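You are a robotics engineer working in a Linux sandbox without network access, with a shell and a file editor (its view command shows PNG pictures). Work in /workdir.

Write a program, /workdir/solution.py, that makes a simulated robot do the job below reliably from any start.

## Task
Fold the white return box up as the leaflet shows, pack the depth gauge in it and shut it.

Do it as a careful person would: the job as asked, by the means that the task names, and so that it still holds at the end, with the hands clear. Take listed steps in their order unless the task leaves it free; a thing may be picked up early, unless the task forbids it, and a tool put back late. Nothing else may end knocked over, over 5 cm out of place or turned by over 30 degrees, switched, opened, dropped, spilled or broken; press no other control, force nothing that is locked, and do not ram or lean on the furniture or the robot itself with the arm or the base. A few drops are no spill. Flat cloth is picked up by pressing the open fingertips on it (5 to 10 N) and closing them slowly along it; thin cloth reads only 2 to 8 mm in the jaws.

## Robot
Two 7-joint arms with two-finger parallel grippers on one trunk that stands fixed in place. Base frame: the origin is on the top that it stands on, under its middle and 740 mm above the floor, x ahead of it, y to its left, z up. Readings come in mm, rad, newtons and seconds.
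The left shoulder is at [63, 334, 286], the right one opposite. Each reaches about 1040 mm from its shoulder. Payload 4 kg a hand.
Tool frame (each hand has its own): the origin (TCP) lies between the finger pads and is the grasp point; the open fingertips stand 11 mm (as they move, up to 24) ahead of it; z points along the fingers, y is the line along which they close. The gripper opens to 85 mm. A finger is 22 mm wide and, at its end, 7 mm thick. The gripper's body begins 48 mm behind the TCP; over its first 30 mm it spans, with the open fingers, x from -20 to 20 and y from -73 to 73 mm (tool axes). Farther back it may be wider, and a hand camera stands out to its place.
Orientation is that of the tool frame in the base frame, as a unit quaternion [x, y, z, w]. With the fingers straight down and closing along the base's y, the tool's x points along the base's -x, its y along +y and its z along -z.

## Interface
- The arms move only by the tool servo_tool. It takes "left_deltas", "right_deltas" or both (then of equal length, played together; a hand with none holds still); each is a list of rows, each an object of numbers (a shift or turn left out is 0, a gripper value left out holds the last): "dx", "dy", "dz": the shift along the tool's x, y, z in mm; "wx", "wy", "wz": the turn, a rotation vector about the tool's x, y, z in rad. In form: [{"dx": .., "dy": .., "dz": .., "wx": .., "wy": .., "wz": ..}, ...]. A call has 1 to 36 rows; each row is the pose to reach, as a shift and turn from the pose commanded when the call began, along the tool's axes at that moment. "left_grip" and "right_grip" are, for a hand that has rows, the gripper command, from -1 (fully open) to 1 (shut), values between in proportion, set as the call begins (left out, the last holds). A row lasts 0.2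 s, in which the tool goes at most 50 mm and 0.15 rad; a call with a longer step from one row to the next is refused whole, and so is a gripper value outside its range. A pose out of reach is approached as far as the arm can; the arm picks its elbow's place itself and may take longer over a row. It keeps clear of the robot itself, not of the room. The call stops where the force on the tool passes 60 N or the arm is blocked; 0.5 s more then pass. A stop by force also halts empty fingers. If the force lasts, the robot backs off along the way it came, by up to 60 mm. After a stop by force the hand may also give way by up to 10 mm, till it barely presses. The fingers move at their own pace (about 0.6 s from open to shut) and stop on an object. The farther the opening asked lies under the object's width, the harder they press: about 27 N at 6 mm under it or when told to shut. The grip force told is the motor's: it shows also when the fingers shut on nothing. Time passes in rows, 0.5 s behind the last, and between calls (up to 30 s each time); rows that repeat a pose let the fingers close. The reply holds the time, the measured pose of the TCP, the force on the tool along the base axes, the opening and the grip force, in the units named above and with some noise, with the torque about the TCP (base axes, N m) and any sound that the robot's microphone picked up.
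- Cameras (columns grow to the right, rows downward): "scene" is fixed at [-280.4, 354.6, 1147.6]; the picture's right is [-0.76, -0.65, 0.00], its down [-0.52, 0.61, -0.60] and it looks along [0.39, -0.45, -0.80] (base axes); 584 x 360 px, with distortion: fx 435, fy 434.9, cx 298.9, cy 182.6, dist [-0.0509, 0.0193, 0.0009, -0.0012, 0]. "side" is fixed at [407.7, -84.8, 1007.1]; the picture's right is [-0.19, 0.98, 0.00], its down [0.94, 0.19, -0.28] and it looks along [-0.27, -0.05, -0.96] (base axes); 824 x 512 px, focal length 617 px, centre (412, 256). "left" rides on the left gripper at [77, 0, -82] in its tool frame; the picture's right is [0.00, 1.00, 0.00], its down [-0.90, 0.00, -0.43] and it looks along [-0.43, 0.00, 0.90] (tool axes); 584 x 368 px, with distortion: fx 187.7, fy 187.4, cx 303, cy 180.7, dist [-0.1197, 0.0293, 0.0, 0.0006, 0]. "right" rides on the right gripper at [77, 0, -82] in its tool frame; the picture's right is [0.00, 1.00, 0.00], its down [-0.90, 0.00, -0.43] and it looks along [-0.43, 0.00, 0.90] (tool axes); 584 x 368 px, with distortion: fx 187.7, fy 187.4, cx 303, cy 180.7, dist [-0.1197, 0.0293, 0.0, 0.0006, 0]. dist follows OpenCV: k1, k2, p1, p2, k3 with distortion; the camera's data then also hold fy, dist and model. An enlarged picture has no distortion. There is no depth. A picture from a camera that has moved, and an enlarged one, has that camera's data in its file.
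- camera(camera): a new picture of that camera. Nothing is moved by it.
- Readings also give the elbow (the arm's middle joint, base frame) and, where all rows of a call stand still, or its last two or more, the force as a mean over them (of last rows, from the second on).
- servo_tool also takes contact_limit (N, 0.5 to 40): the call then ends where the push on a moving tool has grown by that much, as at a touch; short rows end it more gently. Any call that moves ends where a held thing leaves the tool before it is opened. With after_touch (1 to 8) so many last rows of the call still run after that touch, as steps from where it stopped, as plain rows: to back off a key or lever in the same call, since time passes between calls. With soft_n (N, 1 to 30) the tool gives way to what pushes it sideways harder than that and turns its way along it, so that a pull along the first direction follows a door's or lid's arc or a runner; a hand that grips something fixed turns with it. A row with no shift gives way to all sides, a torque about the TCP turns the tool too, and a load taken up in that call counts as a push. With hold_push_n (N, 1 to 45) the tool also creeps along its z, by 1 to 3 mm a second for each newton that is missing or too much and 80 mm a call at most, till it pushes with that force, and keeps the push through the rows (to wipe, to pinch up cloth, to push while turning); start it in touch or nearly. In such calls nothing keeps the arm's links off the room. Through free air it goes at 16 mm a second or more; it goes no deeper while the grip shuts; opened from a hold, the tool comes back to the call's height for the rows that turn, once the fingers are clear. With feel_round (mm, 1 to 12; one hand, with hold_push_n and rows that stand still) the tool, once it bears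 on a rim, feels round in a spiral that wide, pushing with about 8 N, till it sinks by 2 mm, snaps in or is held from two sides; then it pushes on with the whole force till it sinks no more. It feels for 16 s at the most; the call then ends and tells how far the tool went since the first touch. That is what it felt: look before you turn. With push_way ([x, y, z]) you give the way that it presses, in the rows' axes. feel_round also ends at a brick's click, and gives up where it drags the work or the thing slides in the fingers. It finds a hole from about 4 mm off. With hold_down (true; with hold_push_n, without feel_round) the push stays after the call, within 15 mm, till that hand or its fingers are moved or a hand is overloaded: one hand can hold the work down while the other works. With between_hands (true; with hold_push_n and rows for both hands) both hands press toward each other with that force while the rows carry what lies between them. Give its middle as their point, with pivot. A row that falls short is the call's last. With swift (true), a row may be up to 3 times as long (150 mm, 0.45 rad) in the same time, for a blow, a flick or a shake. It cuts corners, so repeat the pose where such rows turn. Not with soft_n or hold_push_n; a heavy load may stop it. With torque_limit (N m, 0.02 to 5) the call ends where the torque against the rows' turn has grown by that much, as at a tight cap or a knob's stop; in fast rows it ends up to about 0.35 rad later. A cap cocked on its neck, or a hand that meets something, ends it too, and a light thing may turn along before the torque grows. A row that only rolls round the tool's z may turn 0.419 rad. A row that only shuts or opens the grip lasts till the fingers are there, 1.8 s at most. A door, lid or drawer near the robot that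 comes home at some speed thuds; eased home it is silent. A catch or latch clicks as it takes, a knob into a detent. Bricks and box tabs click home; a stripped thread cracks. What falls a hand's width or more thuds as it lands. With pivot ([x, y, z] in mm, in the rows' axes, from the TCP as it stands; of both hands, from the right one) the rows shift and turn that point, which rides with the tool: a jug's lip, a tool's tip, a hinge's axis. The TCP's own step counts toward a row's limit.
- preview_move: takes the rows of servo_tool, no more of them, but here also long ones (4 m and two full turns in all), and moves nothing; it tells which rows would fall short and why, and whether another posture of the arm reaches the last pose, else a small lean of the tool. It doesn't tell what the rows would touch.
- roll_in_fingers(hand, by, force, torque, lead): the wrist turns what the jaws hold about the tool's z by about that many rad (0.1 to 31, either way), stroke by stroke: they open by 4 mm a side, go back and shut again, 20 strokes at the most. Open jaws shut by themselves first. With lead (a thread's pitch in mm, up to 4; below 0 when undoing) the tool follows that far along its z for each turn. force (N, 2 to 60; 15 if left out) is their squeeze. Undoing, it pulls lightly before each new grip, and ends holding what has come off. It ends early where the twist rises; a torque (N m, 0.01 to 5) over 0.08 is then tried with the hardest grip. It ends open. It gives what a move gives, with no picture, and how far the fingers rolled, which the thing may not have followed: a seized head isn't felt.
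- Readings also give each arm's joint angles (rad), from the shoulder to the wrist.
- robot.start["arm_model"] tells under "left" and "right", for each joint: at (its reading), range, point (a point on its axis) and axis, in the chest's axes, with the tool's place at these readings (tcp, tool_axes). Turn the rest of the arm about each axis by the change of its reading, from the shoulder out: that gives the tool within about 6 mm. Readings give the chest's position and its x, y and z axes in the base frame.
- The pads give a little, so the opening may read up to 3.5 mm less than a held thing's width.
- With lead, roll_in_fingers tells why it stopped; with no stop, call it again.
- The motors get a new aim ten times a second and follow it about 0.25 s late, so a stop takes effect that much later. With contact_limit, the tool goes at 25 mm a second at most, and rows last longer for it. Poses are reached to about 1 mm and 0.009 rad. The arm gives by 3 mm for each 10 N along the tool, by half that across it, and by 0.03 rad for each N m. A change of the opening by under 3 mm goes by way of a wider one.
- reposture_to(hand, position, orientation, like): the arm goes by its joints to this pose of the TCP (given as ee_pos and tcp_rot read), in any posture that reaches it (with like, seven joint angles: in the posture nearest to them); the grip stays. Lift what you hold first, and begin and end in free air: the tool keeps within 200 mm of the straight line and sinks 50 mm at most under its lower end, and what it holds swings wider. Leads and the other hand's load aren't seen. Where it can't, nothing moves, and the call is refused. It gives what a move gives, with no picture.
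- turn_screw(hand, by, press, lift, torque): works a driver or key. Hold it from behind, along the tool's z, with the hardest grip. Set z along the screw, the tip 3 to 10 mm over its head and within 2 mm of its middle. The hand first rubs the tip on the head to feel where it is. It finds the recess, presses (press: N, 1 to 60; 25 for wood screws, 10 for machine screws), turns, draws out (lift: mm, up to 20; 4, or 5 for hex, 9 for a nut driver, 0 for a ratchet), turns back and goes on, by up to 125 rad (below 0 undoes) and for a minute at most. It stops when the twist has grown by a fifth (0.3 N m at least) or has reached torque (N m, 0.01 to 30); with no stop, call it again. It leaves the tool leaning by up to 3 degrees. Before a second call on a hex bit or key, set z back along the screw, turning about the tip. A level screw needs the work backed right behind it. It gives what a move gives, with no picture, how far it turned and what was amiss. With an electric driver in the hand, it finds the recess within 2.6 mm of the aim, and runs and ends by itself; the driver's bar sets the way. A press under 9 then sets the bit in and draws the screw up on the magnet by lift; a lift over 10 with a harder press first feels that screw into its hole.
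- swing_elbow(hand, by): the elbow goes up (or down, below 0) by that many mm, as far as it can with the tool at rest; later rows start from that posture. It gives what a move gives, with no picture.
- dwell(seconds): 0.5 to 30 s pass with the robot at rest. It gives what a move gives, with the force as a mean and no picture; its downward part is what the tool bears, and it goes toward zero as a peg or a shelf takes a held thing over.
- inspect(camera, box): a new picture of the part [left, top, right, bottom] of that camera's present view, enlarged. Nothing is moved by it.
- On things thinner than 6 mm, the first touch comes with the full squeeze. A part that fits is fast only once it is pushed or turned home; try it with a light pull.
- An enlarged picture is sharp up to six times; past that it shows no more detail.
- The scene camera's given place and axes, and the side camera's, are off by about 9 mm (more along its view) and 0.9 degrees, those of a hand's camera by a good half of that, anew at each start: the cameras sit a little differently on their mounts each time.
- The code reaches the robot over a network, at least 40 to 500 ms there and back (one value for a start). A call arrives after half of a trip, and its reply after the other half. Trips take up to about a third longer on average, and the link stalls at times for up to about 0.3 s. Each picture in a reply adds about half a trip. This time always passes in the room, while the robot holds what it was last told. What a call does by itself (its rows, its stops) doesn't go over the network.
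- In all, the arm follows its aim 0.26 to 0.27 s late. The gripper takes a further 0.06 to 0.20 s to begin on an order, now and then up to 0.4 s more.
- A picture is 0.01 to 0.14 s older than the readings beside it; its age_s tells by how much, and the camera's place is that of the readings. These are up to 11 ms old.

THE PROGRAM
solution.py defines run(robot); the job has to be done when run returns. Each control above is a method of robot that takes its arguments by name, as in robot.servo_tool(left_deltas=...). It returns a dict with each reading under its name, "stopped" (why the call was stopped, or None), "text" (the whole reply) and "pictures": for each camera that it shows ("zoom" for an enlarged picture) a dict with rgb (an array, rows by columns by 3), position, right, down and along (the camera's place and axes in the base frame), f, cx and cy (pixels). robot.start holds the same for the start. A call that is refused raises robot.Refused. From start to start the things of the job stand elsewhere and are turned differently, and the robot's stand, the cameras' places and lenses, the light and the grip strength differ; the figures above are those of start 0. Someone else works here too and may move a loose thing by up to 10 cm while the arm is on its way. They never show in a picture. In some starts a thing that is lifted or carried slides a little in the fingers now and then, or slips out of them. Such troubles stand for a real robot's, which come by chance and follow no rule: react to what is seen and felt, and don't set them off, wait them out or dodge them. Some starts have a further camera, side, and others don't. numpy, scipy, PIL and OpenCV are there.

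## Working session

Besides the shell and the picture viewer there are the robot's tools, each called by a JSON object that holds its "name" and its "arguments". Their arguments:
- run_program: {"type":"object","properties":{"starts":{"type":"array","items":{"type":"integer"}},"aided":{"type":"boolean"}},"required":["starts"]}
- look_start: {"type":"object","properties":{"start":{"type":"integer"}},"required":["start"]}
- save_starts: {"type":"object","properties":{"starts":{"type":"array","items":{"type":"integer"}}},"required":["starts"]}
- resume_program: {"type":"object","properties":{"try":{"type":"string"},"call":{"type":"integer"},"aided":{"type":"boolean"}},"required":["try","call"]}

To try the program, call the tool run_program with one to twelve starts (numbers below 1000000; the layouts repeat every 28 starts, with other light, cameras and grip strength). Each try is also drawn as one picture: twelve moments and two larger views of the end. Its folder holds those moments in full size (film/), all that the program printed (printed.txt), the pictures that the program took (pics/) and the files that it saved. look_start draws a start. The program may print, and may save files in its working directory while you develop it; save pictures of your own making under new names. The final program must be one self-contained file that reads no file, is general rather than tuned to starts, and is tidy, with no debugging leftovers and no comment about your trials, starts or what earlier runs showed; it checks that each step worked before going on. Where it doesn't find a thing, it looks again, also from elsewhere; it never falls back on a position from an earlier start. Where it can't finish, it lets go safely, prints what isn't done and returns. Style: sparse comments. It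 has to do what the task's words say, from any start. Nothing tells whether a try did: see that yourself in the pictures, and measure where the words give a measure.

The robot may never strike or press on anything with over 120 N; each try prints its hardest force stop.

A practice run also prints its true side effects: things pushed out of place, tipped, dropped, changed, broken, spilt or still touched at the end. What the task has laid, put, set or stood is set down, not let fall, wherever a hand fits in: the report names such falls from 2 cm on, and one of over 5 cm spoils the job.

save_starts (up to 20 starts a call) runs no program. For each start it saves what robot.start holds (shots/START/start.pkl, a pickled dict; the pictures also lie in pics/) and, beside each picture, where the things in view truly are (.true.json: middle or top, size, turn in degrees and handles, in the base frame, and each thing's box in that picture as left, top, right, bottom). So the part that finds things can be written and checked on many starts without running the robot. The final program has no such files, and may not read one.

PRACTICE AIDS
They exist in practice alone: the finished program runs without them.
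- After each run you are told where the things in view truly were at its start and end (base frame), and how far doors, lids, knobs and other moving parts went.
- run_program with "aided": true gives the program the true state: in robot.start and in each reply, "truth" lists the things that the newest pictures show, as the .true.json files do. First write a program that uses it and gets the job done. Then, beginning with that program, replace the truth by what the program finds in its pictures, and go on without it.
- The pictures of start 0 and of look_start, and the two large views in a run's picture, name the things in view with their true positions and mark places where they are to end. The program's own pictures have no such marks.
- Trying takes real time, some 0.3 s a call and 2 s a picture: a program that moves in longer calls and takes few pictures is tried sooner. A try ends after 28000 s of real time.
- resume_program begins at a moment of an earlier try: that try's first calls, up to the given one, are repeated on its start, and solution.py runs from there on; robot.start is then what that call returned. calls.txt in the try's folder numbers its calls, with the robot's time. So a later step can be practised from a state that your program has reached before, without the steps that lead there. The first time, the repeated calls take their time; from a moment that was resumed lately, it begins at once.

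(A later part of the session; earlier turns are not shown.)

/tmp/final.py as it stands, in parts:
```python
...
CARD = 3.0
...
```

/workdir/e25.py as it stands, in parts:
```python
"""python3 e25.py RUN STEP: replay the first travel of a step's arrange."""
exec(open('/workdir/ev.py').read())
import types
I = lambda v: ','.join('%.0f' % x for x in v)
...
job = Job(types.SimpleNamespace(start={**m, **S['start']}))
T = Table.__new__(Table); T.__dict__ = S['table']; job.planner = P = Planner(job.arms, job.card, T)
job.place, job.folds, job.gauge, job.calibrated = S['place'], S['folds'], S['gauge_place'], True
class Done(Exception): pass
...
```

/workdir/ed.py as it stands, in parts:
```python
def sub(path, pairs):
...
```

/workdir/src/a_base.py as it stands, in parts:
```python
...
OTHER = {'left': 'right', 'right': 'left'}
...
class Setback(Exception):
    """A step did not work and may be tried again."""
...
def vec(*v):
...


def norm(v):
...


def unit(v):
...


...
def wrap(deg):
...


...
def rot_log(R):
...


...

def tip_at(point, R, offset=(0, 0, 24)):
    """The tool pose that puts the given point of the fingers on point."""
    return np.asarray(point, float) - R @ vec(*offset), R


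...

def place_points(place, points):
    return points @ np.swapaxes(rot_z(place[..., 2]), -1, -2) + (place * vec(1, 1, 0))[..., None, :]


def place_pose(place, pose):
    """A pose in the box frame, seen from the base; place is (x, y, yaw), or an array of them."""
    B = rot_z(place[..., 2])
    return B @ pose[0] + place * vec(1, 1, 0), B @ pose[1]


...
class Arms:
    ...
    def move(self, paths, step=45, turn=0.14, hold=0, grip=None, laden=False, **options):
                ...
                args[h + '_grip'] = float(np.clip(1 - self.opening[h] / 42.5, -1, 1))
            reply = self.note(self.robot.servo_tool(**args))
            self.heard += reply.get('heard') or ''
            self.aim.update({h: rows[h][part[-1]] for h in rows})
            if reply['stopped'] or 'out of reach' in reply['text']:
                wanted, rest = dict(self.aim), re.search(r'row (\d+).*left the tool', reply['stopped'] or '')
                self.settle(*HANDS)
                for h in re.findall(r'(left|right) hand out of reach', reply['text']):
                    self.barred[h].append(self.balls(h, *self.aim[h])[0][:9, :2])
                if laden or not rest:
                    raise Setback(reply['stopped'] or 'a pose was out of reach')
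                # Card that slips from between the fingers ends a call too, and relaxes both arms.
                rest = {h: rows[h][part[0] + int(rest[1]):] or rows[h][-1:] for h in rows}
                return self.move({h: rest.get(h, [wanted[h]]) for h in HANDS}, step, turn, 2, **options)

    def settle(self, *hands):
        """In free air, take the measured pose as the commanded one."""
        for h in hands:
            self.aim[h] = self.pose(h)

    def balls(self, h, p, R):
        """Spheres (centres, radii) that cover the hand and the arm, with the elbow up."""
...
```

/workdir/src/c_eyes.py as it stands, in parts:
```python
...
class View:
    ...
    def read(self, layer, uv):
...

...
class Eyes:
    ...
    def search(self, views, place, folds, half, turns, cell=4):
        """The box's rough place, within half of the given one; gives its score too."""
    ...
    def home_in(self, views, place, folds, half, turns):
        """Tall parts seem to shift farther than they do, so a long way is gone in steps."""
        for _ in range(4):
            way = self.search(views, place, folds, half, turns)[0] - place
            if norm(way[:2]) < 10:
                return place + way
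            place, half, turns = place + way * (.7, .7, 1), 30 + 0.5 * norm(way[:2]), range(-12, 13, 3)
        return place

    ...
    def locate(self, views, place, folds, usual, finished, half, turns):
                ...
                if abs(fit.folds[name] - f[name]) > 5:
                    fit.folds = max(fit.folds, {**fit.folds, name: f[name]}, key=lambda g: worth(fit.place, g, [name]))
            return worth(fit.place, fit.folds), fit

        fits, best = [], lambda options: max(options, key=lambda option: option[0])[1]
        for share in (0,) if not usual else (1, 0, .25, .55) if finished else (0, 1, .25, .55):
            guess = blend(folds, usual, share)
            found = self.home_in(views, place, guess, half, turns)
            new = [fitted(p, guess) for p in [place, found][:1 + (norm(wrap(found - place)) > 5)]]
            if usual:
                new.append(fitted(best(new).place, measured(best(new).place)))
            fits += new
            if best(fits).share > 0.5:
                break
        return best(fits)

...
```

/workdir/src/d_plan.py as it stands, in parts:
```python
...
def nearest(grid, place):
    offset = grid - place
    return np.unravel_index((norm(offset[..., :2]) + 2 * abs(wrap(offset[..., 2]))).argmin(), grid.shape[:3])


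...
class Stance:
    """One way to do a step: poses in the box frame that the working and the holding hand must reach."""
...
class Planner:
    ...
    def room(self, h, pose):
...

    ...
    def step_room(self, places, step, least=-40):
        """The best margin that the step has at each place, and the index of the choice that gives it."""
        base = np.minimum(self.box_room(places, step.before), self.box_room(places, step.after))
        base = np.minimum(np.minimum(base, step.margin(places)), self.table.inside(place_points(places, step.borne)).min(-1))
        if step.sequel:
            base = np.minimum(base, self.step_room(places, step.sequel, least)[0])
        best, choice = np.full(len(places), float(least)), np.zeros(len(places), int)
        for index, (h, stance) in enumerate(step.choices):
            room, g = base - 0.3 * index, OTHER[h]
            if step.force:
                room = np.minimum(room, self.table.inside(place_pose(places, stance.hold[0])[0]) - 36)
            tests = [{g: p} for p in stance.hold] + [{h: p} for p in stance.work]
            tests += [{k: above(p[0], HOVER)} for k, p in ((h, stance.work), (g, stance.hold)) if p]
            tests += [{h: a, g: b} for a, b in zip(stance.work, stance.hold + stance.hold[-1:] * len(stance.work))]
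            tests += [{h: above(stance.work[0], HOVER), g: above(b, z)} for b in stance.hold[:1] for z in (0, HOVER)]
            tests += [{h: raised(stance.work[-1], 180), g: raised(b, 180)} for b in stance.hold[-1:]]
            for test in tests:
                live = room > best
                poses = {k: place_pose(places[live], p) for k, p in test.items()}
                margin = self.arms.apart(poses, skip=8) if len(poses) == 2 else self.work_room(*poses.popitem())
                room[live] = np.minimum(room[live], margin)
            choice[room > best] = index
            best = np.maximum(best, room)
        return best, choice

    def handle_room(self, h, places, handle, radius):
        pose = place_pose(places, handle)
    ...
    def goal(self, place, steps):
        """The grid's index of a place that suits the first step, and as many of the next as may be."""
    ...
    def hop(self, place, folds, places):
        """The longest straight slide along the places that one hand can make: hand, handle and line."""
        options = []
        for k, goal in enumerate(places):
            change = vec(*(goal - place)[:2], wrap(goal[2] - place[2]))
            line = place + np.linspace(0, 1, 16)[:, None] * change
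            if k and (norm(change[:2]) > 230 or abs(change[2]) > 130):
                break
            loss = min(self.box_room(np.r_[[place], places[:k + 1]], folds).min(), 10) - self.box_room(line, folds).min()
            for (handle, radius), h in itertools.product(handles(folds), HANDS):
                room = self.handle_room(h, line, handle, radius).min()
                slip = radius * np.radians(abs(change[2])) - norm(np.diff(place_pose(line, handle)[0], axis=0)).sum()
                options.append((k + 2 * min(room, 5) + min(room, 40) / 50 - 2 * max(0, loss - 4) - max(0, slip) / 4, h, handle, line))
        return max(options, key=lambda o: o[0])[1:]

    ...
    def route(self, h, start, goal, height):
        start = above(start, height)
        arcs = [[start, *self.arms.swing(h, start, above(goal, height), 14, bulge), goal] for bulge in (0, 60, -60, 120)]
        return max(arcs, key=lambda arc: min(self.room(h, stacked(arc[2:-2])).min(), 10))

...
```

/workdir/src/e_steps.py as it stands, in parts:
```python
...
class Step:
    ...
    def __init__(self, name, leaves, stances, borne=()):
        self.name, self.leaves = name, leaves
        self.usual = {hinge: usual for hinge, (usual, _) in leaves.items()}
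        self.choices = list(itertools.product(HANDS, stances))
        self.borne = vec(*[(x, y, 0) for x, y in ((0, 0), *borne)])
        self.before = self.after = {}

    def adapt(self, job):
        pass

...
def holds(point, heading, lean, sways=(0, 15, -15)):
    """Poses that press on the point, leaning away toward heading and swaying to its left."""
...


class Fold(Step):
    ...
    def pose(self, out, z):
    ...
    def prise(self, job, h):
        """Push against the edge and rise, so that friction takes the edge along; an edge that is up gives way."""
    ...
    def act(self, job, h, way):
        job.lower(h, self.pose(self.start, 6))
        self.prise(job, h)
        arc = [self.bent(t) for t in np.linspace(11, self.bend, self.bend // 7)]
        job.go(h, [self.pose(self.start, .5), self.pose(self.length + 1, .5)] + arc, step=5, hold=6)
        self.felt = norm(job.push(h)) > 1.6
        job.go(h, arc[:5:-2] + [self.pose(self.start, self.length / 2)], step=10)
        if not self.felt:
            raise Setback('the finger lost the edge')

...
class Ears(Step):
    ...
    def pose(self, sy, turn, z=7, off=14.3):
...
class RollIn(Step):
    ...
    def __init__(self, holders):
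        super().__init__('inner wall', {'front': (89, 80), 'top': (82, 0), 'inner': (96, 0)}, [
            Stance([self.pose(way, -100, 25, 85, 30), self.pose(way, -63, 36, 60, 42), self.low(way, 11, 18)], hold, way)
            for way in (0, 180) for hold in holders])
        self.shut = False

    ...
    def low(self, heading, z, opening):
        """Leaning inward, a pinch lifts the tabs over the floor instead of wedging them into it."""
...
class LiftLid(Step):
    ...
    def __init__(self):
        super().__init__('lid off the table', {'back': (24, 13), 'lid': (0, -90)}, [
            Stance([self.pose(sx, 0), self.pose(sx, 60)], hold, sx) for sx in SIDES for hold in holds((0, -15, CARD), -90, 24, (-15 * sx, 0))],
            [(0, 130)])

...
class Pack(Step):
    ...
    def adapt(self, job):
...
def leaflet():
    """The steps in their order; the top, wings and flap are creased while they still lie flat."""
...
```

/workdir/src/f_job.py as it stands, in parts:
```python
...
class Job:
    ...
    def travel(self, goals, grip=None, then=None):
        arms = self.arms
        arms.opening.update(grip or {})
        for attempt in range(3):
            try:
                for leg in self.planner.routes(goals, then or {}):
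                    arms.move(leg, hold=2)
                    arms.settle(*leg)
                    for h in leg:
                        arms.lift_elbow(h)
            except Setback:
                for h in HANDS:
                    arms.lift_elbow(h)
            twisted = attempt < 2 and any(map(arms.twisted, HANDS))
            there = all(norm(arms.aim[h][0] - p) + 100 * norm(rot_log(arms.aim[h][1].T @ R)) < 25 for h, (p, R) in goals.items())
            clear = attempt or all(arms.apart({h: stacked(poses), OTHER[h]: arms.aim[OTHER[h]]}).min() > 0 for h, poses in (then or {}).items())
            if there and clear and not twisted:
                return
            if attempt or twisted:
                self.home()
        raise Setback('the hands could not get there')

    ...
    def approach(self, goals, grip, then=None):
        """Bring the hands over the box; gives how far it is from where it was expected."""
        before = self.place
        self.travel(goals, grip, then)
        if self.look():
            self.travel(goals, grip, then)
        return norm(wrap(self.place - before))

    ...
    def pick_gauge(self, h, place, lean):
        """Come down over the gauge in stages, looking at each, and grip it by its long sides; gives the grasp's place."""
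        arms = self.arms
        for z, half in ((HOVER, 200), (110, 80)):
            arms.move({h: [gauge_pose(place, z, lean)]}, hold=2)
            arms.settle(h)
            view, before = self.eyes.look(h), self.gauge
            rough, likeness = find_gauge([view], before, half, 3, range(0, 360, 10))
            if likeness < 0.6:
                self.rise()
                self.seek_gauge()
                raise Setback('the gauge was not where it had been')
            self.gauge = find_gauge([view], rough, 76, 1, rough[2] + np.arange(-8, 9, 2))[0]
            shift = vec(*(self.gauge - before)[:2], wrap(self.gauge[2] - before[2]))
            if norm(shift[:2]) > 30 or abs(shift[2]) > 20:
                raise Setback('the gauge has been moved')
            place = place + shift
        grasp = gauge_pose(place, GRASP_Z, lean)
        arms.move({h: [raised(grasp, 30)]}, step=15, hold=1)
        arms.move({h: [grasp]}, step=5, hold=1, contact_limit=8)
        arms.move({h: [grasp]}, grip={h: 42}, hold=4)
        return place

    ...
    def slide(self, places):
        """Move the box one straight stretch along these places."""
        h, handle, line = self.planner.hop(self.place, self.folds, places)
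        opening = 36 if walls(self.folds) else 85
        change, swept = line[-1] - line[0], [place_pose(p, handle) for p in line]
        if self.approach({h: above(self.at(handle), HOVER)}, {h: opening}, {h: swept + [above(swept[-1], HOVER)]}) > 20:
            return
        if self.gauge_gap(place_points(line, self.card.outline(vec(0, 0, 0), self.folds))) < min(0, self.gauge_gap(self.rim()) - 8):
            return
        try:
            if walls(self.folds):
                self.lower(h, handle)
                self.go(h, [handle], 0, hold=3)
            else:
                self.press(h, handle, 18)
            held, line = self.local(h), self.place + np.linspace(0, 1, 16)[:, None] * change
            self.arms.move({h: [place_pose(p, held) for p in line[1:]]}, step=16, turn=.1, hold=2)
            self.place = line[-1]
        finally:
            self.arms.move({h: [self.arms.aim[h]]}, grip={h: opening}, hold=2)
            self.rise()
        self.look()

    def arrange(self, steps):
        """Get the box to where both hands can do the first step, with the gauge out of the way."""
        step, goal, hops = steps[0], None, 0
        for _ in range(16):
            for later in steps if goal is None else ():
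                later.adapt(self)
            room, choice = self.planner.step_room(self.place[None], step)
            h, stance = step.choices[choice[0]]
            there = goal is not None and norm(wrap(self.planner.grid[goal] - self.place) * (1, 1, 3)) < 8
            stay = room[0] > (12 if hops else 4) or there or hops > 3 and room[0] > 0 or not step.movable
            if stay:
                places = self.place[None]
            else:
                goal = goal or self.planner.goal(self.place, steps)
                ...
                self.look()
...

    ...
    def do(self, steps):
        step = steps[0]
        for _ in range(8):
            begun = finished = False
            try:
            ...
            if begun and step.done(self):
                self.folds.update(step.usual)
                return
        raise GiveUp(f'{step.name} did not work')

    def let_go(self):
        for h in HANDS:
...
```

```bash
cd /workdir && cp -r src src_bak7 && cat > /tmp/p2.py <<'E'
import sys; sys.path.insert(0, '/workdir')
from ed import sub
sub('src/a_base.py', [("def place_points(place, points):", '''def offset(place, origin):
    """The shift and the shorter turn from one place (x, y, yaw) to another."""
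    change = place - origin
    return np.where([False, False, True], wrap(change), change)


def place_points(place, points):'''),
    ('''def tip_at(point, R, offset=(0, 0, 24)):
    """The tool pose that puts the given point of the fingers on point."""
    return np.asarray(point, float) - R @ vec(*offset), R''', '''def tip_at(point, R, tip=(0, 0, 24)):
    """The tool pose that puts that tip of the fingers on the point."""
    return np.asarray(point, float) - R @ vec(*tip), R'''),
    ("                    self.barred[h].append(self.balls(h, *self.aim[h])[0][:9, :2])", "                    self.bar(h, self.aim[h])"),
    ("    def settle(self, *hands):", '''    def bar(self, h, pose):
        self.barred[h].append(self.balls(h, *pose)[0][:9, :2])

    def settle(self, *hands):'''),
    ("; place is (x, y, yaw), or an array of them.", "; place may be an array of places."),
])
sub('src/c_eyes.py', [("norm(wrap(found - place))", "norm(offset(found, place))"),
    ("way = self.search(views, place, folds, half, turns)[0] - place", "way = offset(self.search(views, place, folds, half, turns)[0], place)")])
sub('src/d_plan.py', [
    ('''    offset = grid - place
    return np.unravel_index((norm(offset[..., :2]) + 2 * abs(wrap(offset[..., 2]))).argmin(), grid.shape[:3])''',
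     '''    return np.unravel_index(norm(offset(grid, place) * (1, 1, 2)).argmin(), grid.shape[:3])'''),
    ('''            best = np.maximum(best, room)
        return best, choice''', '''            best = np.maximum(best, room)
        for place in step.failed_at:
            best = np.minimum(best, np.maximum(norm(offset(places, place) * (1, 1, 2)) - 30, -3))
        return best, choice'''),
    ("change = vec(*(goal - place)[:2], wrap(goal[2] - place[2]))", "change = offset(goal, place)"),
    ("for bulge in (0, 60, -60, 120)]", "for bulge in (0, 60, -60, 120, -110, -160)]"),
])
sub('src/e_steps.py', [
    ("        self.before = self.after = {}\n", "        self.before = self.after = {}\n        self.failed_at = []\n"),
    ('''        self.prise(job, h)
''', '''        held = job.arms.pose(OTHER[h])[0]
        self.prise(job, h)
        dragged = (job.arms.pose(OTHER[h])[0] - held) * (1, 1, 0)
        job.place = job.place + unit(dragged) * max(0, norm(dragged) - 1.5)
'''),
    ("self.pose(way, -63, 36, 60, 42), self.low(way, 11, 18)], hold, way)", "self.pose(way, -63, 36, 60, 42), self.pose(way, -65, 35, 34, 15),\n                    self.low(way, 11, 18)], hold, way)"),
    ('''            Stance([self.pose(sx, 0), self.pose(sx, 60)], hold, sx) for sx in SIDES for hold in holds((0, -15, CARD), -90, 24, (-15 * sx, 0))],
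            [(0, 130)])''', '''            Stance([self.pose(sx, angle) for angle in (0, 20, 40, 60)], hold, sx)
            for sx in SIDES for hold in holds((0, -15, CARD), -90, 24, (-15 * sx, 0))], [(0, 130)])'''),
])
sub('src/f_job.py', [
    ("        raise Setback('the hands could not get there')", "        for h in astray:\n            arms.bar(h, goals[h])\n        raise Setback('the hands could not get there')"),
    ("there = all(norm(arms.aim[h][0] - p) + 100 * norm(rot_log(arms.aim[h][1].T @ R)) < 25 for h, (p, R) in goals.items())",
     "astray = [h for h, (p, R) in goals.items() if norm(arms.aim[h][0] - p) + 100 * norm(rot_log(arms.aim[h][1].T @ R)) > 25]"),
    ("if there and clear and not twisted:", "if clear and not astray and not twisted:"),
    ("return norm(wrap(self.place - before))", "return norm(offset(self.place, before))"),
    ("shift = vec(*(self.gauge - before)[:2], wrap(self.gauge[2] - before[2]))", "shift = offset(self.gauge, before)"),
    ("norm(wrap(self.planner.grid[goal] - self.place) * (1, 1, 3))", "norm(offset(self.planner.grid[goal], self.place) * (1, 1, 3))"),
    ("step=16, turn=.1, hold=2)", "step=16, turn=.1, hold=2, contact_limit=30)"),
    ("        for _ in range(8):\n            begun", "        for attempt in range(9):\n            begun"),
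    ('''                self.folds.update(step.usual)
                return
''', '''                self.folds.update(step.usual)
                return
            if attempt:
                step.failed_at.append(self.place)
'''),
])
E
python3 /tmp/p2.py && grep -n "offset" src/*.py | grep -v offsets | cut -c1-160; bash mk.sh; cat > e28.py <<'E'
"""python3 e28.py RUN STEP: feasible places of a step"""
exec(open('/workdir/e25.py').read().split('class Done')[0])
steps = leaflet()[k:]
for s in steps: s.adapt(job)
toll = P.toll(steps[0].before); places = P.grid[toll < 7]; room, ch = P.step_room(places, steps[0], -15)
print([(t, int((room > t).sum())) for t in (0, 5, 10, 15, 20)])
for i in np.argsort(-room)[:25]: print(I(places[i]), steps[0].choices[ch[i]][0][0], ch[i], '%.0f' % room[i], end=' | ')
E
python3 e28.py 076_start15 9; python3 - <<'E'
import sys; sys.argv=['', '076_start15', '9']
exec(open('/workdir/e25.py').read().replace("job.place, job.folds, job.gauge, job.calibrated = S['place']", "job.place, job.folds, job.gauge, job.calibrated = vec(79,182,100)"))
E
```

```text
src/a_base.py:101:def offset(place, origin):
src/c_eyes.py:102:            way = offset(self.search(views, place, folds, half, turns)[0], place)
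src/c_eyes.py:160:            new = [fitted(p, guess) for p in [place, found][:1 + (norm(offset(found, place)) > 5)]]
src/d_plan.py:32:    return np.unravel_index(norm(offset(grid, place) * (1, 1, 2)).argmin(), grid.shape[:3])
src/d_plan.py:115:            best = np.minimum(best, np.maximum(norm(offset(places, place) * (1, 1, 2)) - 30, -3))
src/d_plan.py:161:            change = offset(goal, place)
src/f_job.py:180:        return norm(offset(self.place, before))
src/f_job.py:214:            shift = offset(self.gauge, before)
src/f_job.py:330:            there = goal is not None and norm(offset(self.planner.grid[goal], self.place) * (1, 1, 3)) < 8
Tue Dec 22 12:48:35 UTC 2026
[(0, 22), (5, 8), (10, 2), (15, 0), (20, 0)]
80,180,100 l 0 14 | 80,160,90 l 0 11 | 80,160,100 l 0 9 | 80,140,90 l 0 8 | 180,-520,350 l 1 7 | 100,140,90 l 0 7 | 100,180,100 l 0 6 | 180,-460,350 l 1 6 | 180,-540,350 l 0 5 | 180,-560,350 l 0 4 | 100,-500,320 l 1 4 | 180,-500,350 l 1 4 | 160,480,200 r 5 3 | 180,460,190 r 5 3 | 120,-520,330 l 1 3 | 140,-540,340 l 0 2 | 180,-480,350 l 1 2 | 200,440,180 r 5 1 | 180,480,190 r 5 0 | 200,160,180 r 5 0 | 200,140,180 r 5 0 | 120,200,110 l 0 0 | 160,-480,340 l 1 -1 | 160,-500,340 l 1 -1 | 160,-540,340 l 0 -1 | goals {'left': ('-179,137,215', -170), 'right': ('-35,162,215', 10)} now {'left': '61,125,217', 'right': '227,184,237'}
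{'left': '-179,137,215'} apart 54,61,68,75,83,91,100,106,106,106,106,106,106,106,106,106 room ['15,26,36,43,46,48,50,51,53,57,64,75,75,65,75,75']
{'right': '-35,162,215'} apart 106,95,88,84,82,82,81,81,79,77,73,70,58,46,34,34 room ['76,65,58,54,52,51,51,50,48,45,42,37,30,23,16,16']
```

{"name": "run_program", "arguments": {"starts": [29,30,33,38,41,42,46,47,49,51,52,54], "aided": true}}

```text
start 29: the program ran to its end; ended at 1002 s after 448 calls; force stops 0; side effects: none; picture: runs/077_start29/film.png
truly, at the start (base frame, mm): white return box middle [190.0, -22.0, 2.0], turned 69.0 degrees; depth gauge middle [229.0, 151.0, 10.0], turned -1.0 degrees; white return box inside top [189.0, -22.0, 3.0], turned 69.0 degrees; white return box inner wall middle [308.0, -68.0, 2.0], turned to 0.0 degrees (shut 90.0, open 0.0); white return box wall top middle [287.0, -60.0, 2.0], turned to -0.0 degrees (shut 90.0, open 0.0); white return box front wall middle [266.0, -52.0, 2.0], turned to -0.0 degrees (shut 90.0, open 0.0); white return box right front ear middle [304.0, 42.0, 2.0], turned to -0.0 degrees (shut 90.0, open 0.0); white return box left front ear middle [230.0, -146.0, 2.0], turned to -0.0 degrees (shut 90.0, open 0.0); white return box right side middle [227.0, 72.0, 2.0], turned to 0.0 degrees (shut 90.0, open 0.0); white return box left side middle [153.0, -116.0, 2.0], turned to 0.0 degrees (shut 90.0, open 0.0); white return box right back ear middle [152.0, 101.0, 2.0], turned to 0.0 degrees (shut 90.0, open 0.0)
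truly, at the end (base frame, mm): white return box middle [319.0, -31.0, 2.0], turned -179.0 degrees; depth gauge middle [321.0, -25.0, 13.0], turned 1.0 degrees; white return box inside top [319.0, -33.0, 3.0], turned -179.0 degrees; white return box lid middle [319.0, -36.0, 39.0], turned to 91.0 degrees (shut 90.0, open 0.0); white return box wall top middle [318.0, 28.0, 41.0], turned to 84.3 degrees (shut 90.0, open 0.0); white return box back wall middle [321.0, -92.0, 21.0], turned to 90.6 degrees (shut 90.0, open 0.0); white return box lid flap middle [318.0, 20.0, 22.0], turned to 89.4 degrees (shut 90.0, open 0.0); white return box inner wall middle [318.0, 24.0, 22.0], turned to 94.6 degrees (shut 90.0, open 0.0); white return box right lid wing middle [242.0, -35.0, 25.0], turned to 87.0 degrees (shut 90.0, open 0.0); white return box left lid wing middle [397.0, -32.0, 25.0], turned to 87.0 degrees (shut 90.0, open 0.0); white return box front wall middle [318.0, 31.0, 21.0], turned to 89.2 degrees (shut 90.0, open 0.0); white return box right back ear middle [261.0, -91.0, 21.0], turned to 89.9 degrees (shut 90.0, open 0.0); white return box left back ear middle [380.0, -88.0, 21.0], turned to 89.9 degrees (shut 90.0, open 0.0); white return box right side middle [237.0, -33.0, 21.0], turned to 89.3 degrees (shut 90.0, open 0.0); white return box left side middle [401.0, -29.0, 21.0], turned to 89.1 degrees (shut 90.0, open 0.0); white return box left front ear middle [375.0, 29.0, 21.0], turned to 89.5 degrees (shut 90.0, open 0.0)
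truly, parts that move: white return box inner wall turns from 90 (shut) to 0 (open) degrees: 0 at the start, -1 to 106.3 on the way, 94.6 at the end; white return box wall top turns from 90 (shut) to 0 (open) degrees: -0 at the start, -0 to 140.4 on the way, 84.3 at the end; white return box front wall turns from 90 (shut) to 0 (open) degrees: -0 at the start, -0.1 to 90.9 on the way, 89.2 at the end; white return box right front ear turns from 90 (shut) to 0 (open) degrees: -0 at the start, -61.8 to 149.8 on the way, 89.5 at the end; white return box left front ear turns from 90 (shut) to 0 (open) degrees: -0 at the start, -29.1 to 151.8 on the way, 89.5 at the end; white return box right side turns from 90 (shut) to 0 (open) degrees: 0 at the start, -0.1 to 156.2 on the way, 89.3 at the end; white return box left side turns from 90 (shut) to 0 (open) degrees: 0 at the start, 0 to 147.1 on the way, 89.1 at the end; white return box right back ear turns from 90 (shut) to 0 (open) degrees: 0 at the start, -61.8 to 154.5 on the way, 89.9 at the end
  gauge 224,152,0 -> 350,350,90
  > 257,-80,120 off -63,-40,-60
  > 344,-75,153 off 24,-35,-27
  > 324,-41,178 off 
0 RIGHT SIDE t219 323,-42,178 l2 r16
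  L10   rs 81/82 
1 LEFT SIDE t267 325,-43,179 l0 r30
  L13   ls 30/80 
2 LEFT EARS t326 323,-41,179 l0 r30
  L16   lfe 82/83 lbe 82/78 
3 RIGHT EARS t370 322,-42,179 r4 r16
  L19  [-1.8 -0.5 -0.5] rfe 80/82 rbe 83/84 
4 TOP t414 320,-40,179 l0 r30
  L21n FAILED [-1.7 -1.5 -0.5] 
  L22  [-1.4 -1.5  0. ] top 77/76 
5 FRONT WALL t466 320,-42,180 l0 r30
  L24n FAILED [-2.5 -2.9 -0.2] 
  L25  [-2.5 -0.1  0.5] top 69/67 fro 44/44 
6 INNER WALL t509 319,-42,180 l4 r28
  L28   inn 18/26 top 76/66 fro 50/52 
6 INNER WALL t563 321,-42,180 l4 r29
   heard click, click
  L31  [ 3.8 -0.9 -0.9] inn 96/99 top 95/80 fro 88/89 
7 LEFT WING t618 325,-43,179 r5 r28
  L34   lw 75/61 
8 RIGHT WING t674 320,-39,180 l2 r14
  L37   rw 59/59 
9 FLAP t717 323,-40,179 r3 r14
  L40   fla 68/70 
10 LID OFF THE TABLE t772 322,-40,180 r4 r29
  L43   bac 24/24 
11 BACK WALL t808 322,-38,181 r3 r29
  L46   bac 46/47 lid 22/21 
12 DEPTH GAUGE t849 322,-39,181 l0 r30
  gauge 350,350,90 -> 323,-33,1
13 WINGS t897 322,-39,181 r3 r9
  L52   rw 85/86 bac 89/89 lid 55/53 lw 85/85 
14 FLAP AND LID t954 320,-36,181 r3 r29
  L55  [2.2 0.1 0.3] bac 91/91 lid 91/91 fla 88/89 
The box is folded, packed and shut.
real 708 cpu 59 elbows 8 [91.6 36.2  1.9]

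start 30: the program ran to its end; ended at 973 s after 431 calls; force stops 0; side effects: none; picture: runs/077_start30/film.png
truly, at the start (base frame, mm): white return box middle [101.0, -92.0, 2.0], turned 57.0 degrees; depth gauge middle [252.0, 84.0, 10.0], turned -45.0 degrees; white return box inside top [100.0, -91.0, 3.0], turned 57.0 degrees; white return box right front ear middle [225.0, -53.0, 2.0], turned to -0.0 degrees (shut 90.0, open 0.0); white return box right side middle [157.0, -8.0, 2.0], turned to 0.0 degrees (shut 90.0, open 0.0); white return box inner wall middle [207.0, -162.0, 2.0], turned to 0.0 degrees (shut 90.0, open 0.0); white return box wall top middle [188.0, -150.0, 2.0], turned to -0.0 degrees (shut 90.0, open 0.0); white return box front wall middle [169.0, -137.0, 2.0], turned to -0.0 degrees (shut 90.0, open 0.0); white return box right back ear middle [89.0, 36.0, 2.0], turned to 0.0 degrees (shut 90.0, open 0.0); white return box back wall middle [33.0, -48.0, 2.0], turned to -0.0 degrees (shut 90.0, open 0.0); white return box left front ear middle [115.0, -222.0, 2.0], turned to -0.0 degrees (shut 90.0, open 0.0)
truly, at the end (base frame, mm): white return box middle [447.0, 148.0, 2.0], turned 111.0 degrees; depth gauge middle [452.0, 148.0, 13.0], turned -69.0 degrees; white return box inside top [446.0, 147.0, 3.0], turned 111.0 degrees; white return box lid middle [443.0, 146.0, 39.0], turned to 90.8 degrees (shut 90.0, open 0.0); white return box wall top middle [502.0, 169.0, 41.0], turned to 83.6 degrees (shut 90.0, open 0.0); white return box back wall middle [390.0, 126.0, 21.0], turned to 90.6 degrees (shut 90.0, open 0.0); white return box lid flap middle [495.0, 166.0, 23.0], turned to 89.6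 degrees (shut 90.0, open 0.0); white return box inner wall middle [498.0, 167.0, 22.0], turned to 95.3 degrees (shut 90.0, open 0.0); white return box left lid wing middle [473.0, 74.0, 25.0], turned to 86.9 degrees (shut 90.0, open 0.0); white return box right lid wing middle [417.0, 220.0, 25.0], turned to 86.9 degrees (shut 90.0, open 0.0); white return box front wall middle [505.0, 170.0, 21.0], turned to 89.2 degrees (shut 90.0, open 0.0); white return box left back ear middle [414.0, 71.0, 21.0], turned to 89.9 degrees (shut 90.0, open 0.0); white return box right back ear middle [371.0, 183.0, 21.0], turned to 89.9 degrees (shut 90.0, open 0.0); white return box left side middle [476.0, 71.0, 21.0], turned to 89.0 degrees (shut 90.0, open 0.0); white return box right side middle [418.0, 224.0, 21.0], turned to 89.0 degrees (shut 90.0, open 0.0); white return box left front ear middle [522.0, 115.0, 21.0], turned to 89.5 degrees (shut 90.0, open 0.0)
truly, parts that move: white return box right front ear turns from 90 (shut) to 0 (open) degrees: -0 at the start, -27.9 to 154.5 on the way, 89.5 at the end; white return box right side turns from 90 (shut) to 0 (open) degrees: 0 at the start, -0.1 to 146.5 on the way, 89 at the end; white return box inner wall turns from 90 (shut) to 0 (open) degrees: 0 at the start, 0 to 109.6 on the way, 95.3 at the end; white return box wall top turns from 90 (shut) to 0 (open) degrees: -0 at the start, -0 to 139.8 on the way, 83.6 at the end; white return box front wall turns from 90 (shut) to 0 (open) degrees: -0 at the start, -0 to 90.7 on the way, 89.2 at the end; white return box right back ear turns from 90 (shut) to 0 (open) degrees: 0 at the start, -27.9 to 149.3 on the way, 89.9 at the end; white return box back wall turns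 from 90 (shut) to 0 (open) degrees: -0 at the start, -0.2 to 90.7 on the way, 90.6 at the end; white return box left front ear turns from 90 (shut) to 0 (open) degrees: -0 at the start, -60.5 to 149.2 on the way, 89.5 at the end
left side: the gauge has slid in the fingers and touches the table
  gauge 450,240,350 -> 450,350,360
  > 300,-14,15 off -20,6,5
0 LEFT SIDE t180 301,-14,16 l2 r29
  L7   ls 82/82 
1 RIGHT SIDE t239 302,-13,15 r3 r29
  L10   rs 78/79 
2 RIGHT EARS t283 300,-15,15 r3 r21
  L13   rfe 81/84 rbe 80/81 
3 LEFT EARS t324 299,-14,15 r3 r8
  L16   lfe 80/82 lbe 81/81 
4 TOP t382 299,-14,15 r5 r28
  L19  [-0.9 -1.6 -0. ] top 67/75 
5 FRONT WALL t442 298,-15,15 r5 r28
  L21n FAILED  
  L22   top 66/68 fro 43/42 
6 INNER WALL t484 299,-12,15 r8 r28
   heard click, click
  L25  [2.8 1.4 1. ] inn 96/96 top 82/82 fro 90/89 
7 LEFT WING t536 301,-12,16 r3 r13
  L28   lw 52/59 
8 RIGHT WING t585 300,-12,15 l1 r30
  L31   rw 52/60 
  > 439,140,110 off 
9 FLAP t662 439,140,110 l2 r29
  L36   fla 67/70 
10 LID OFF THE TABLE t715 443,143,110 r4 r21
  L39   bac 24/25 
11 BACK WALL t762 443,142,110 r4 r29
  L42   bac 48/47 lid 22/22 
12 DEPTH GAUGE t800 442,142,111 l0 r20
  gauge 447,347,0 -> 446,144,-69
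13 WINGS t846 441,142,110 l1 r24
  L48   rw 85/84 bac 89/89 lid 54/53 lw 85/84 
14 FLAP AND LID t912 446,148,111 r3 r29
  L51  [ 2.1 -1.1  0.2] bac 88/91 lid 91/91 fla 88/90 
The box is folded, packed and shut.
real 659 cpu 45 elbows 10 [99.2 43.4  1.6]

start 33: the program ran to its end; ended at 861 s after 427 calls; force stops 0; side effects: none; picture: runs/077_start33/film.png
truly, at the start (base frame, mm): white return box middle [144.0, -106.0, 2.0], turned 93.0 degrees; depth gauge middle [183.0, 172.0, 10.0], turned 33.0 degrees; white return box inside top [142.0, -106.0, 3.0], turned 93.0 degrees; white return box right front ear middle [221.0, 0.0, 2.0], turned to -0.0 degrees (shut 90.0, open 0.0); white return box inner wall middle [270.0, -99.0, 2.0], turned to 0.0 degrees (shut 90.0, open 0.0); white return box wall top middle [248.0, -100.0, 2.0], turned to -0.0 degrees (shut 90.0, open 0.0); white return box front wall middle [225.0, -101.0, 2.0], turned to -0.0 degrees (shut 90.0, open 0.0); white return box left front ear middle [232.0, -202.0, 2.0], turned to -0.0 degrees (shut 90.0, open 0.0); white return box right side middle [138.0, -4.0, 2.0], turned to 0.0 degrees (shut 90.0, open 0.0)
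truly, at the end (base frame, mm): white return box middle [340.0, 166.0, 2.0], turned -159.0 degrees; depth gauge middle [340.0, 173.0, 13.0], turned 21.0 degrees; white return box inside top [341.0, 164.0, 3.0], turned -159.0 degrees; white return box lid middle [342.0, 162.0, 39.0], turned to 90.5 degrees (shut 90.0, open 0.0); white return box wall top middle [319.0, 221.0, 41.0], turned to 82.0 degrees (shut 90.0, open 0.0); white return box back wall middle [362.0, 109.0, 21.0], turned to 90.6 degrees (shut 90.0, open 0.0); white return box lid flap middle [322.0, 214.0, 23.0], turned to 89.9 degrees (shut 90.0, open 0.0); white return box inner wall middle [321.0, 217.0, 22.0], turned to 96.8 degrees (shut 90.0, open 0.0); white return box left lid wing middle [414.0, 191.0, 25.0], turned to 86.9 degrees (shut 90.0, open 0.0); white return box right lid wing middle [268.0, 136.0, 25.0], turned to 86.9 degrees (shut 90.0, open 0.0); white return box front wall middle [318.0, 224.0, 21.0], turned to 89.3 degrees (shut 90.0, open 0.0); white return box left side middle [417.0, 195.0, 21.0], turned to 89.0 degrees (shut 90.0, open 0.0); white return box right side middle [264.0, 137.0, 21.0], turned to 89.0 degrees (shut 90.0, open 0.0); white return box left front ear middle [373.0, 241.0, 21.0], turned to 89.5 degrees (shut 90.0, open 0.0); white return box right front ear middle [265.0, 200.0, 21.0], turned to 89.5 degrees (shut 90.0, open 0.0)
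truly, parts that move: white return box right front ear turns from 90 (shut) to 0 (open) degrees: -0 at the start, -39.2 to 146.3 on the way, 89.5 at the end; white return box inner wall turns from 90 (shut) to 0 (open) degrees: 0 at the start, 0 to 106.9 on the way, 96.8 at the end; white return box wall top turns from 90 (shut) to 0 (open) degrees: -0 at the start, -0 to 139.5 on the way, 82 at the end; white return box front wall turns from 90 (shut) to 0 (open) degrees: -0 at the start, -0 to 90.8 on the way, 89.3 at the end; white return box left front ear turns from 90 (shut) to 0 (open) degrees: -0 at the start, -71.3 to 151.9 on the way, 89.5 at the end; white return box right side turns from 90 (shut) to 0 (open) degrees: 0 at the start, 0 to 149.8 on the way, 89 at the end; white return box left side turns from 90 (shut) to 0 (open) degrees: 0 at the start, 0 to 158.8 on the way, 89 at the end; white return box left back ear turns from 90 (shut) to 0 (open) degrees: 0 at the start, -71.3 to 147.9 on the way, 90 at the end
  gauge 180,168,36 -> 350,350,90
  > 302,-9,31 off -18,11,21
0 LEFT SIDE t144 302,-8,31 r3 r26
  L6   ls 81/82 
1 RIGHT SIDE t183 304,-9,32 l2 r29
  L9   rs 80/80 
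2 RIGHT EARS t221 305,-9,32 l2 r29
  L12   rfe 78/79 rbe 78/80 
  > 320,77,160 off 
3 LEFT EARS t296 320,77,160 l1 r27
  L17   lfe 81/82 lbe 79/80 
4 TOP t340 320,78,160 l1 r30
  L20   top 79/75 
5 FRONT WALL t390 320,77,160 l1 r30
  L21 FAILED  
  L22 FAILED  
  L24n FAILED  
  L25   top 70/66 fro 42/43 
6 INNER WALL t449 320,75,159 l4 r29
   heard click, click
  L28  [-2.1  1.3  1.1] inn 95/99 top 94/80 fro 87/89 
7 LEFT WING t496 318,76,160 l0 r30
  L31   lw 55/58 
  > 339,160,200 off 
8 RIGHT WING t571 339,160,200 r3 r29
  L36   rw 50/59 
9 FLAP t611 344,160,201 r3 r29
  L39  [-1.7  0.4  0.8] fla 70/71 
10 LID OFF THE TABLE t666 343,160,201 r6 r28
  L42   bac 26/25 
11 BACK WALL t697 345,160,201 r5 r28
  L45   bac 46/47 lid 24/22 
12 DEPTH GAUGE t735 345,159,201 l0 r30
  gauge 344,347,90 -> 343,165,21
13 WINGS t772 344,160,201 r3 r28
  L49  [-4.3  1.2  0.7] 
  L51   rw 85/83 bac 87/87 lid 54/52 lw 85/83 
14 FLAP AND LID t823 340,164,201 r5 r28
  L54  [-2.3 -0.4 -0. ] bac 90/91 lid 91/90 fla 88/90 
The box is folded, packed and shut.
real 602 cpu 52 elbows 13 [71.2 38.2  1.4]

start 38: the program ran to its end; ended at 875 s after 423 calls; force stops 0; side effects: none; picture: runs/077_start38/film.png
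truly, at the start (base frame, mm): white return box middle [283.0, -125.0, 2.0], turned 61.0 degrees; depth gauge middle [203.0, 146.0, 10.0], turned -55.0 degrees; white return box inside top [282.0, -124.0, 3.0], turned 61.0 degrees; white return box inner wall middle [394.0, -186.0, 2.0], turned to -0.0 degrees (shut 90.0, open 0.0); white return box left front ear middle [307.0, -253.0, 2.0], turned to -0.0 degrees (shut 90.0, open 0.0); white return box wall top middle [375.0, -176.0, 2.0], turned to -0.0 degrees (shut 90.0, open 0.0); white return box front wall middle [355.0, -165.0, 2.0], turned to -0.0 degrees (shut 90.0, open 0.0); white return box right side middle [332.0, -37.0, 2.0], turned to 0.0 degrees (shut 90.0, open 0.0); white return box right front ear middle [404.0, -77.0, 2.0], turned to -0.0 degrees (shut 90.0, open 0.0); white return box left side middle [235.0, -214.0, 2.0], turned to 0.0 degrees (shut 90.0, open 0.0); white return box right back ear middle [262.0, 2.0, 2.0], turned to 0.0 degrees (shut 90.0, open 0.0); white return box right lid wing middle [187.0, 32.0, 2.0], turned to 0.0 degrees (shut 90.0, open 0.0); white return box left back ear middle [164.0, -175.0, 2.0], turned to 0.0 degrees (shut 90.0, open 0.0); white return box back wall middle [212.0, -86.0, 2.0], turned to -0.0 degrees (shut 90.0, open 0.0)
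truly, at the end (base frame, mm): white return box middle [299.0, -34.0, 2.0], turned -169.0 degrees; depth gauge middle [298.0, -28.0, 13.0], turned 11.0 degrees; white return box inside top [299.0, -36.0, 3.0], turned -169.0 degrees; white return box lid middle [299.0, -38.0, 39.0], turned to 91.2 degrees (shut 90.0, open 0.0); white return box wall top middle [288.0, 24.0, 41.0], turned to 84.6 degrees (shut 90.0, open 0.0); white return box back wall middle [310.0, -94.0, 21.0], turned to 90.6 degrees (shut 90.0, open 0.0); white return box lid flap middle [289.0, 17.0, 22.0], turned to 89.2 degrees (shut 90.0, open 0.0); white return box inner wall middle [288.0, 20.0, 22.0], turned to 94.3 degrees (shut 90.0, open 0.0); white return box left lid wing middle [375.0, -22.0, 25.0], turned to 87.0 degrees (shut 90.0, open 0.0); white return box front wall middle [287.0, 27.0, 21.0], turned to 89.2 degrees (shut 90.0, open 0.0); white return box right lid wing middle [223.0, -51.0, 25.0], turned to 87.0 degrees (shut 90.0, open 0.0); white return box left back ear middle [368.0, -80.0, 21.0], turned to 90.0 degrees (shut 90.0, open 0.0); white return box left side middle [379.0, -19.0, 21.0], turned to 89.1 degrees (shut 90.0, open 0.0); white return box right back ear middle [251.0, -102.0, 21.0], turned to 90.0 degrees (shut 90.0, open 0.0); white return box right side middle [218.0, -49.0, 21.0], turned to 89.1 degrees (shut 90.0, open 0.0); white return box left front ear middle [344.0, 34.0, 21.0], turned to 89.5 degrees (shut 90.0, open 0.0)
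truly, parts that move: white return box inner wall turns from 90 (shut) to 0 (open) degrees: -0 at the start, -0 to 108.4 on the way, 94.3 at the end; white return box left front ear turns from 90 (shut) to 0 (open) degrees: -0 at the start, -69.5 to 151.9 on the way, 89.5 at the end; white return box wall top turns from 90 (shut) to 0 (open) degrees: -0 at the start, -0 to 137 on the way, 84.6 at the end; white return box front wall turns from 90 (shut) to 0 (open) degrees: -0 at the start, -0 to 90.8 on the way, 89.2 at the end; white return box right side turns from 90 (shut) to 0 (open) degrees: 0 at the start, 0 to 156.6 on the way, 89.1 at the end; white return box right front ear turns from 90 (shut) to 0 (open) degrees: -0 at the start, -63.4 to 150.8 on the way, 89.5 at the end; white return box left side turns from 90 (shut) to 0 (open) degrees: 0 at the start, 0 to 158.2 on the way, 89.1 at the end; white return box right back ear turns from 90 (shut) to 0 (open) degrees: 0 at the start, -63.3 to 148.8 on the way, 90 at the end
  gauge 204,140,300 -> 300,450,360
  > 306,-23,74 off 6,-23,-16
0 RIGHT SIDE t152 306,-22,74 l1 r23
  L6   rs 83/82 
1 LEFT SIDE t196 305,-24,74 r3 r21
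  L9   ls 83/82 
2 RIGHT EARS t237 304,-23,74 l1 r21
  L12   rfe 82/82 rbe 83/82 
3 LEFT EARS t277 304,-24,74 r3 r4
  L15   lfe 82/83 lbe 81/82 
4 TOP t318 304,-24,74 l0 r9
  L17n FAILED  
  L18   top 82/73 
5 FRONT WALL t371 301,-22,73 l0 r19
  L20n FAILED [-0.2 -1.6  0.4] 
  L21   top 70/67 fro 43/42 
6 INNER WALL t412 301,-20,73 l0 r19
   heard click, click
  L24  [-0.1  2.2  1.1] inn 95/98 top 94/81 fro 89/89 
  > 298,35,179 off 
7 LEFT WING t494 298,35,179 l2 r29
  L29   lw 58/59 
8 RIGHT WING t532 298,35,179 l2 r29
  L32   rw 56/58 
9 FLAP t588 300,35,179 r3 r10
  L35   fla 68/69 
10 LID OFF THE TABLE t636 300,36,179 r5 r28
  L38   bac 23/23 
11 BACK WALL t668 300,36,179 r5 r28
  L41   bac 47/47 lid 21/21 
12 DEPTH GAUGE t703 300,36,179 l0 r30
  gauge 297,450,0 -> 300,42,-0
  > 302,-41,190 off 
13 WINGS t777 302,-41,190 r3 r26
  L49   rw 85/83 bac 87/88 lw 85/83 lid 53/51 
14 FLAP AND LID t829 298,-36,191 r5 r28
  L52  [ 1.7  0.1 -0.4] bac 92/91 lid 91/91 fla 88/89 
The box is folded, packed and shut.
real 588 cpu 53 elbows 10 [78.4 40.3  1.5]

start 41: the program ran to its end; ended at 1104 s after 466 calls; force stops 0; side effects: none; picture: runs/077_start41/film.png
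truly, at the start (base frame, mm): white return box middle [214.0, -122.0, 2.0], turned 78.0 degrees; depth gauge middle [177.0, 107.0, 10.0], turned 15.0 degrees; white return box inside top [212.0, -121.0, 3.0], turned 78.0 degrees; white return box right front ear middle [315.0, -40.0, 2.0], turned to -0.0 degrees (shut 90.0, open 0.0); white return box left front ear middle [273.0, -237.0, 2.0], turned to -0.0 degrees (shut 90.0, open 0.0); white return box inner wall middle [338.0, -148.0, 2.0], turned to -0.0 degrees (shut 90.0, open 0.0); white return box wall top middle [316.0, -143.0, 2.0], turned to -0.0 degrees (shut 90.0, open 0.0); white return box right side middle [235.0, -23.0, 2.0], turned to 0.0 degrees (shut 90.0, open 0.0); white return box front wall middle [293.0, -139.0, 2.0], turned to -0.0 degrees (shut 90.0, open 0.0); white return box left side middle [193.0, -220.0, 2.0], turned to 0.0 degrees (shut 90.0, open 0.0); white return box right back ear middle [156.0, -6.0, 2.0], turned to 0.0 degrees (shut 90.0, open 0.0); white return box left back ear middle [114.0, -203.0, 2.0], turned to 0.0 degrees (shut 90.0, open 0.0); white return box back wall middle [134.0, -105.0, 2.0], turned to -0.0 degrees (shut 90.0, open 0.0)
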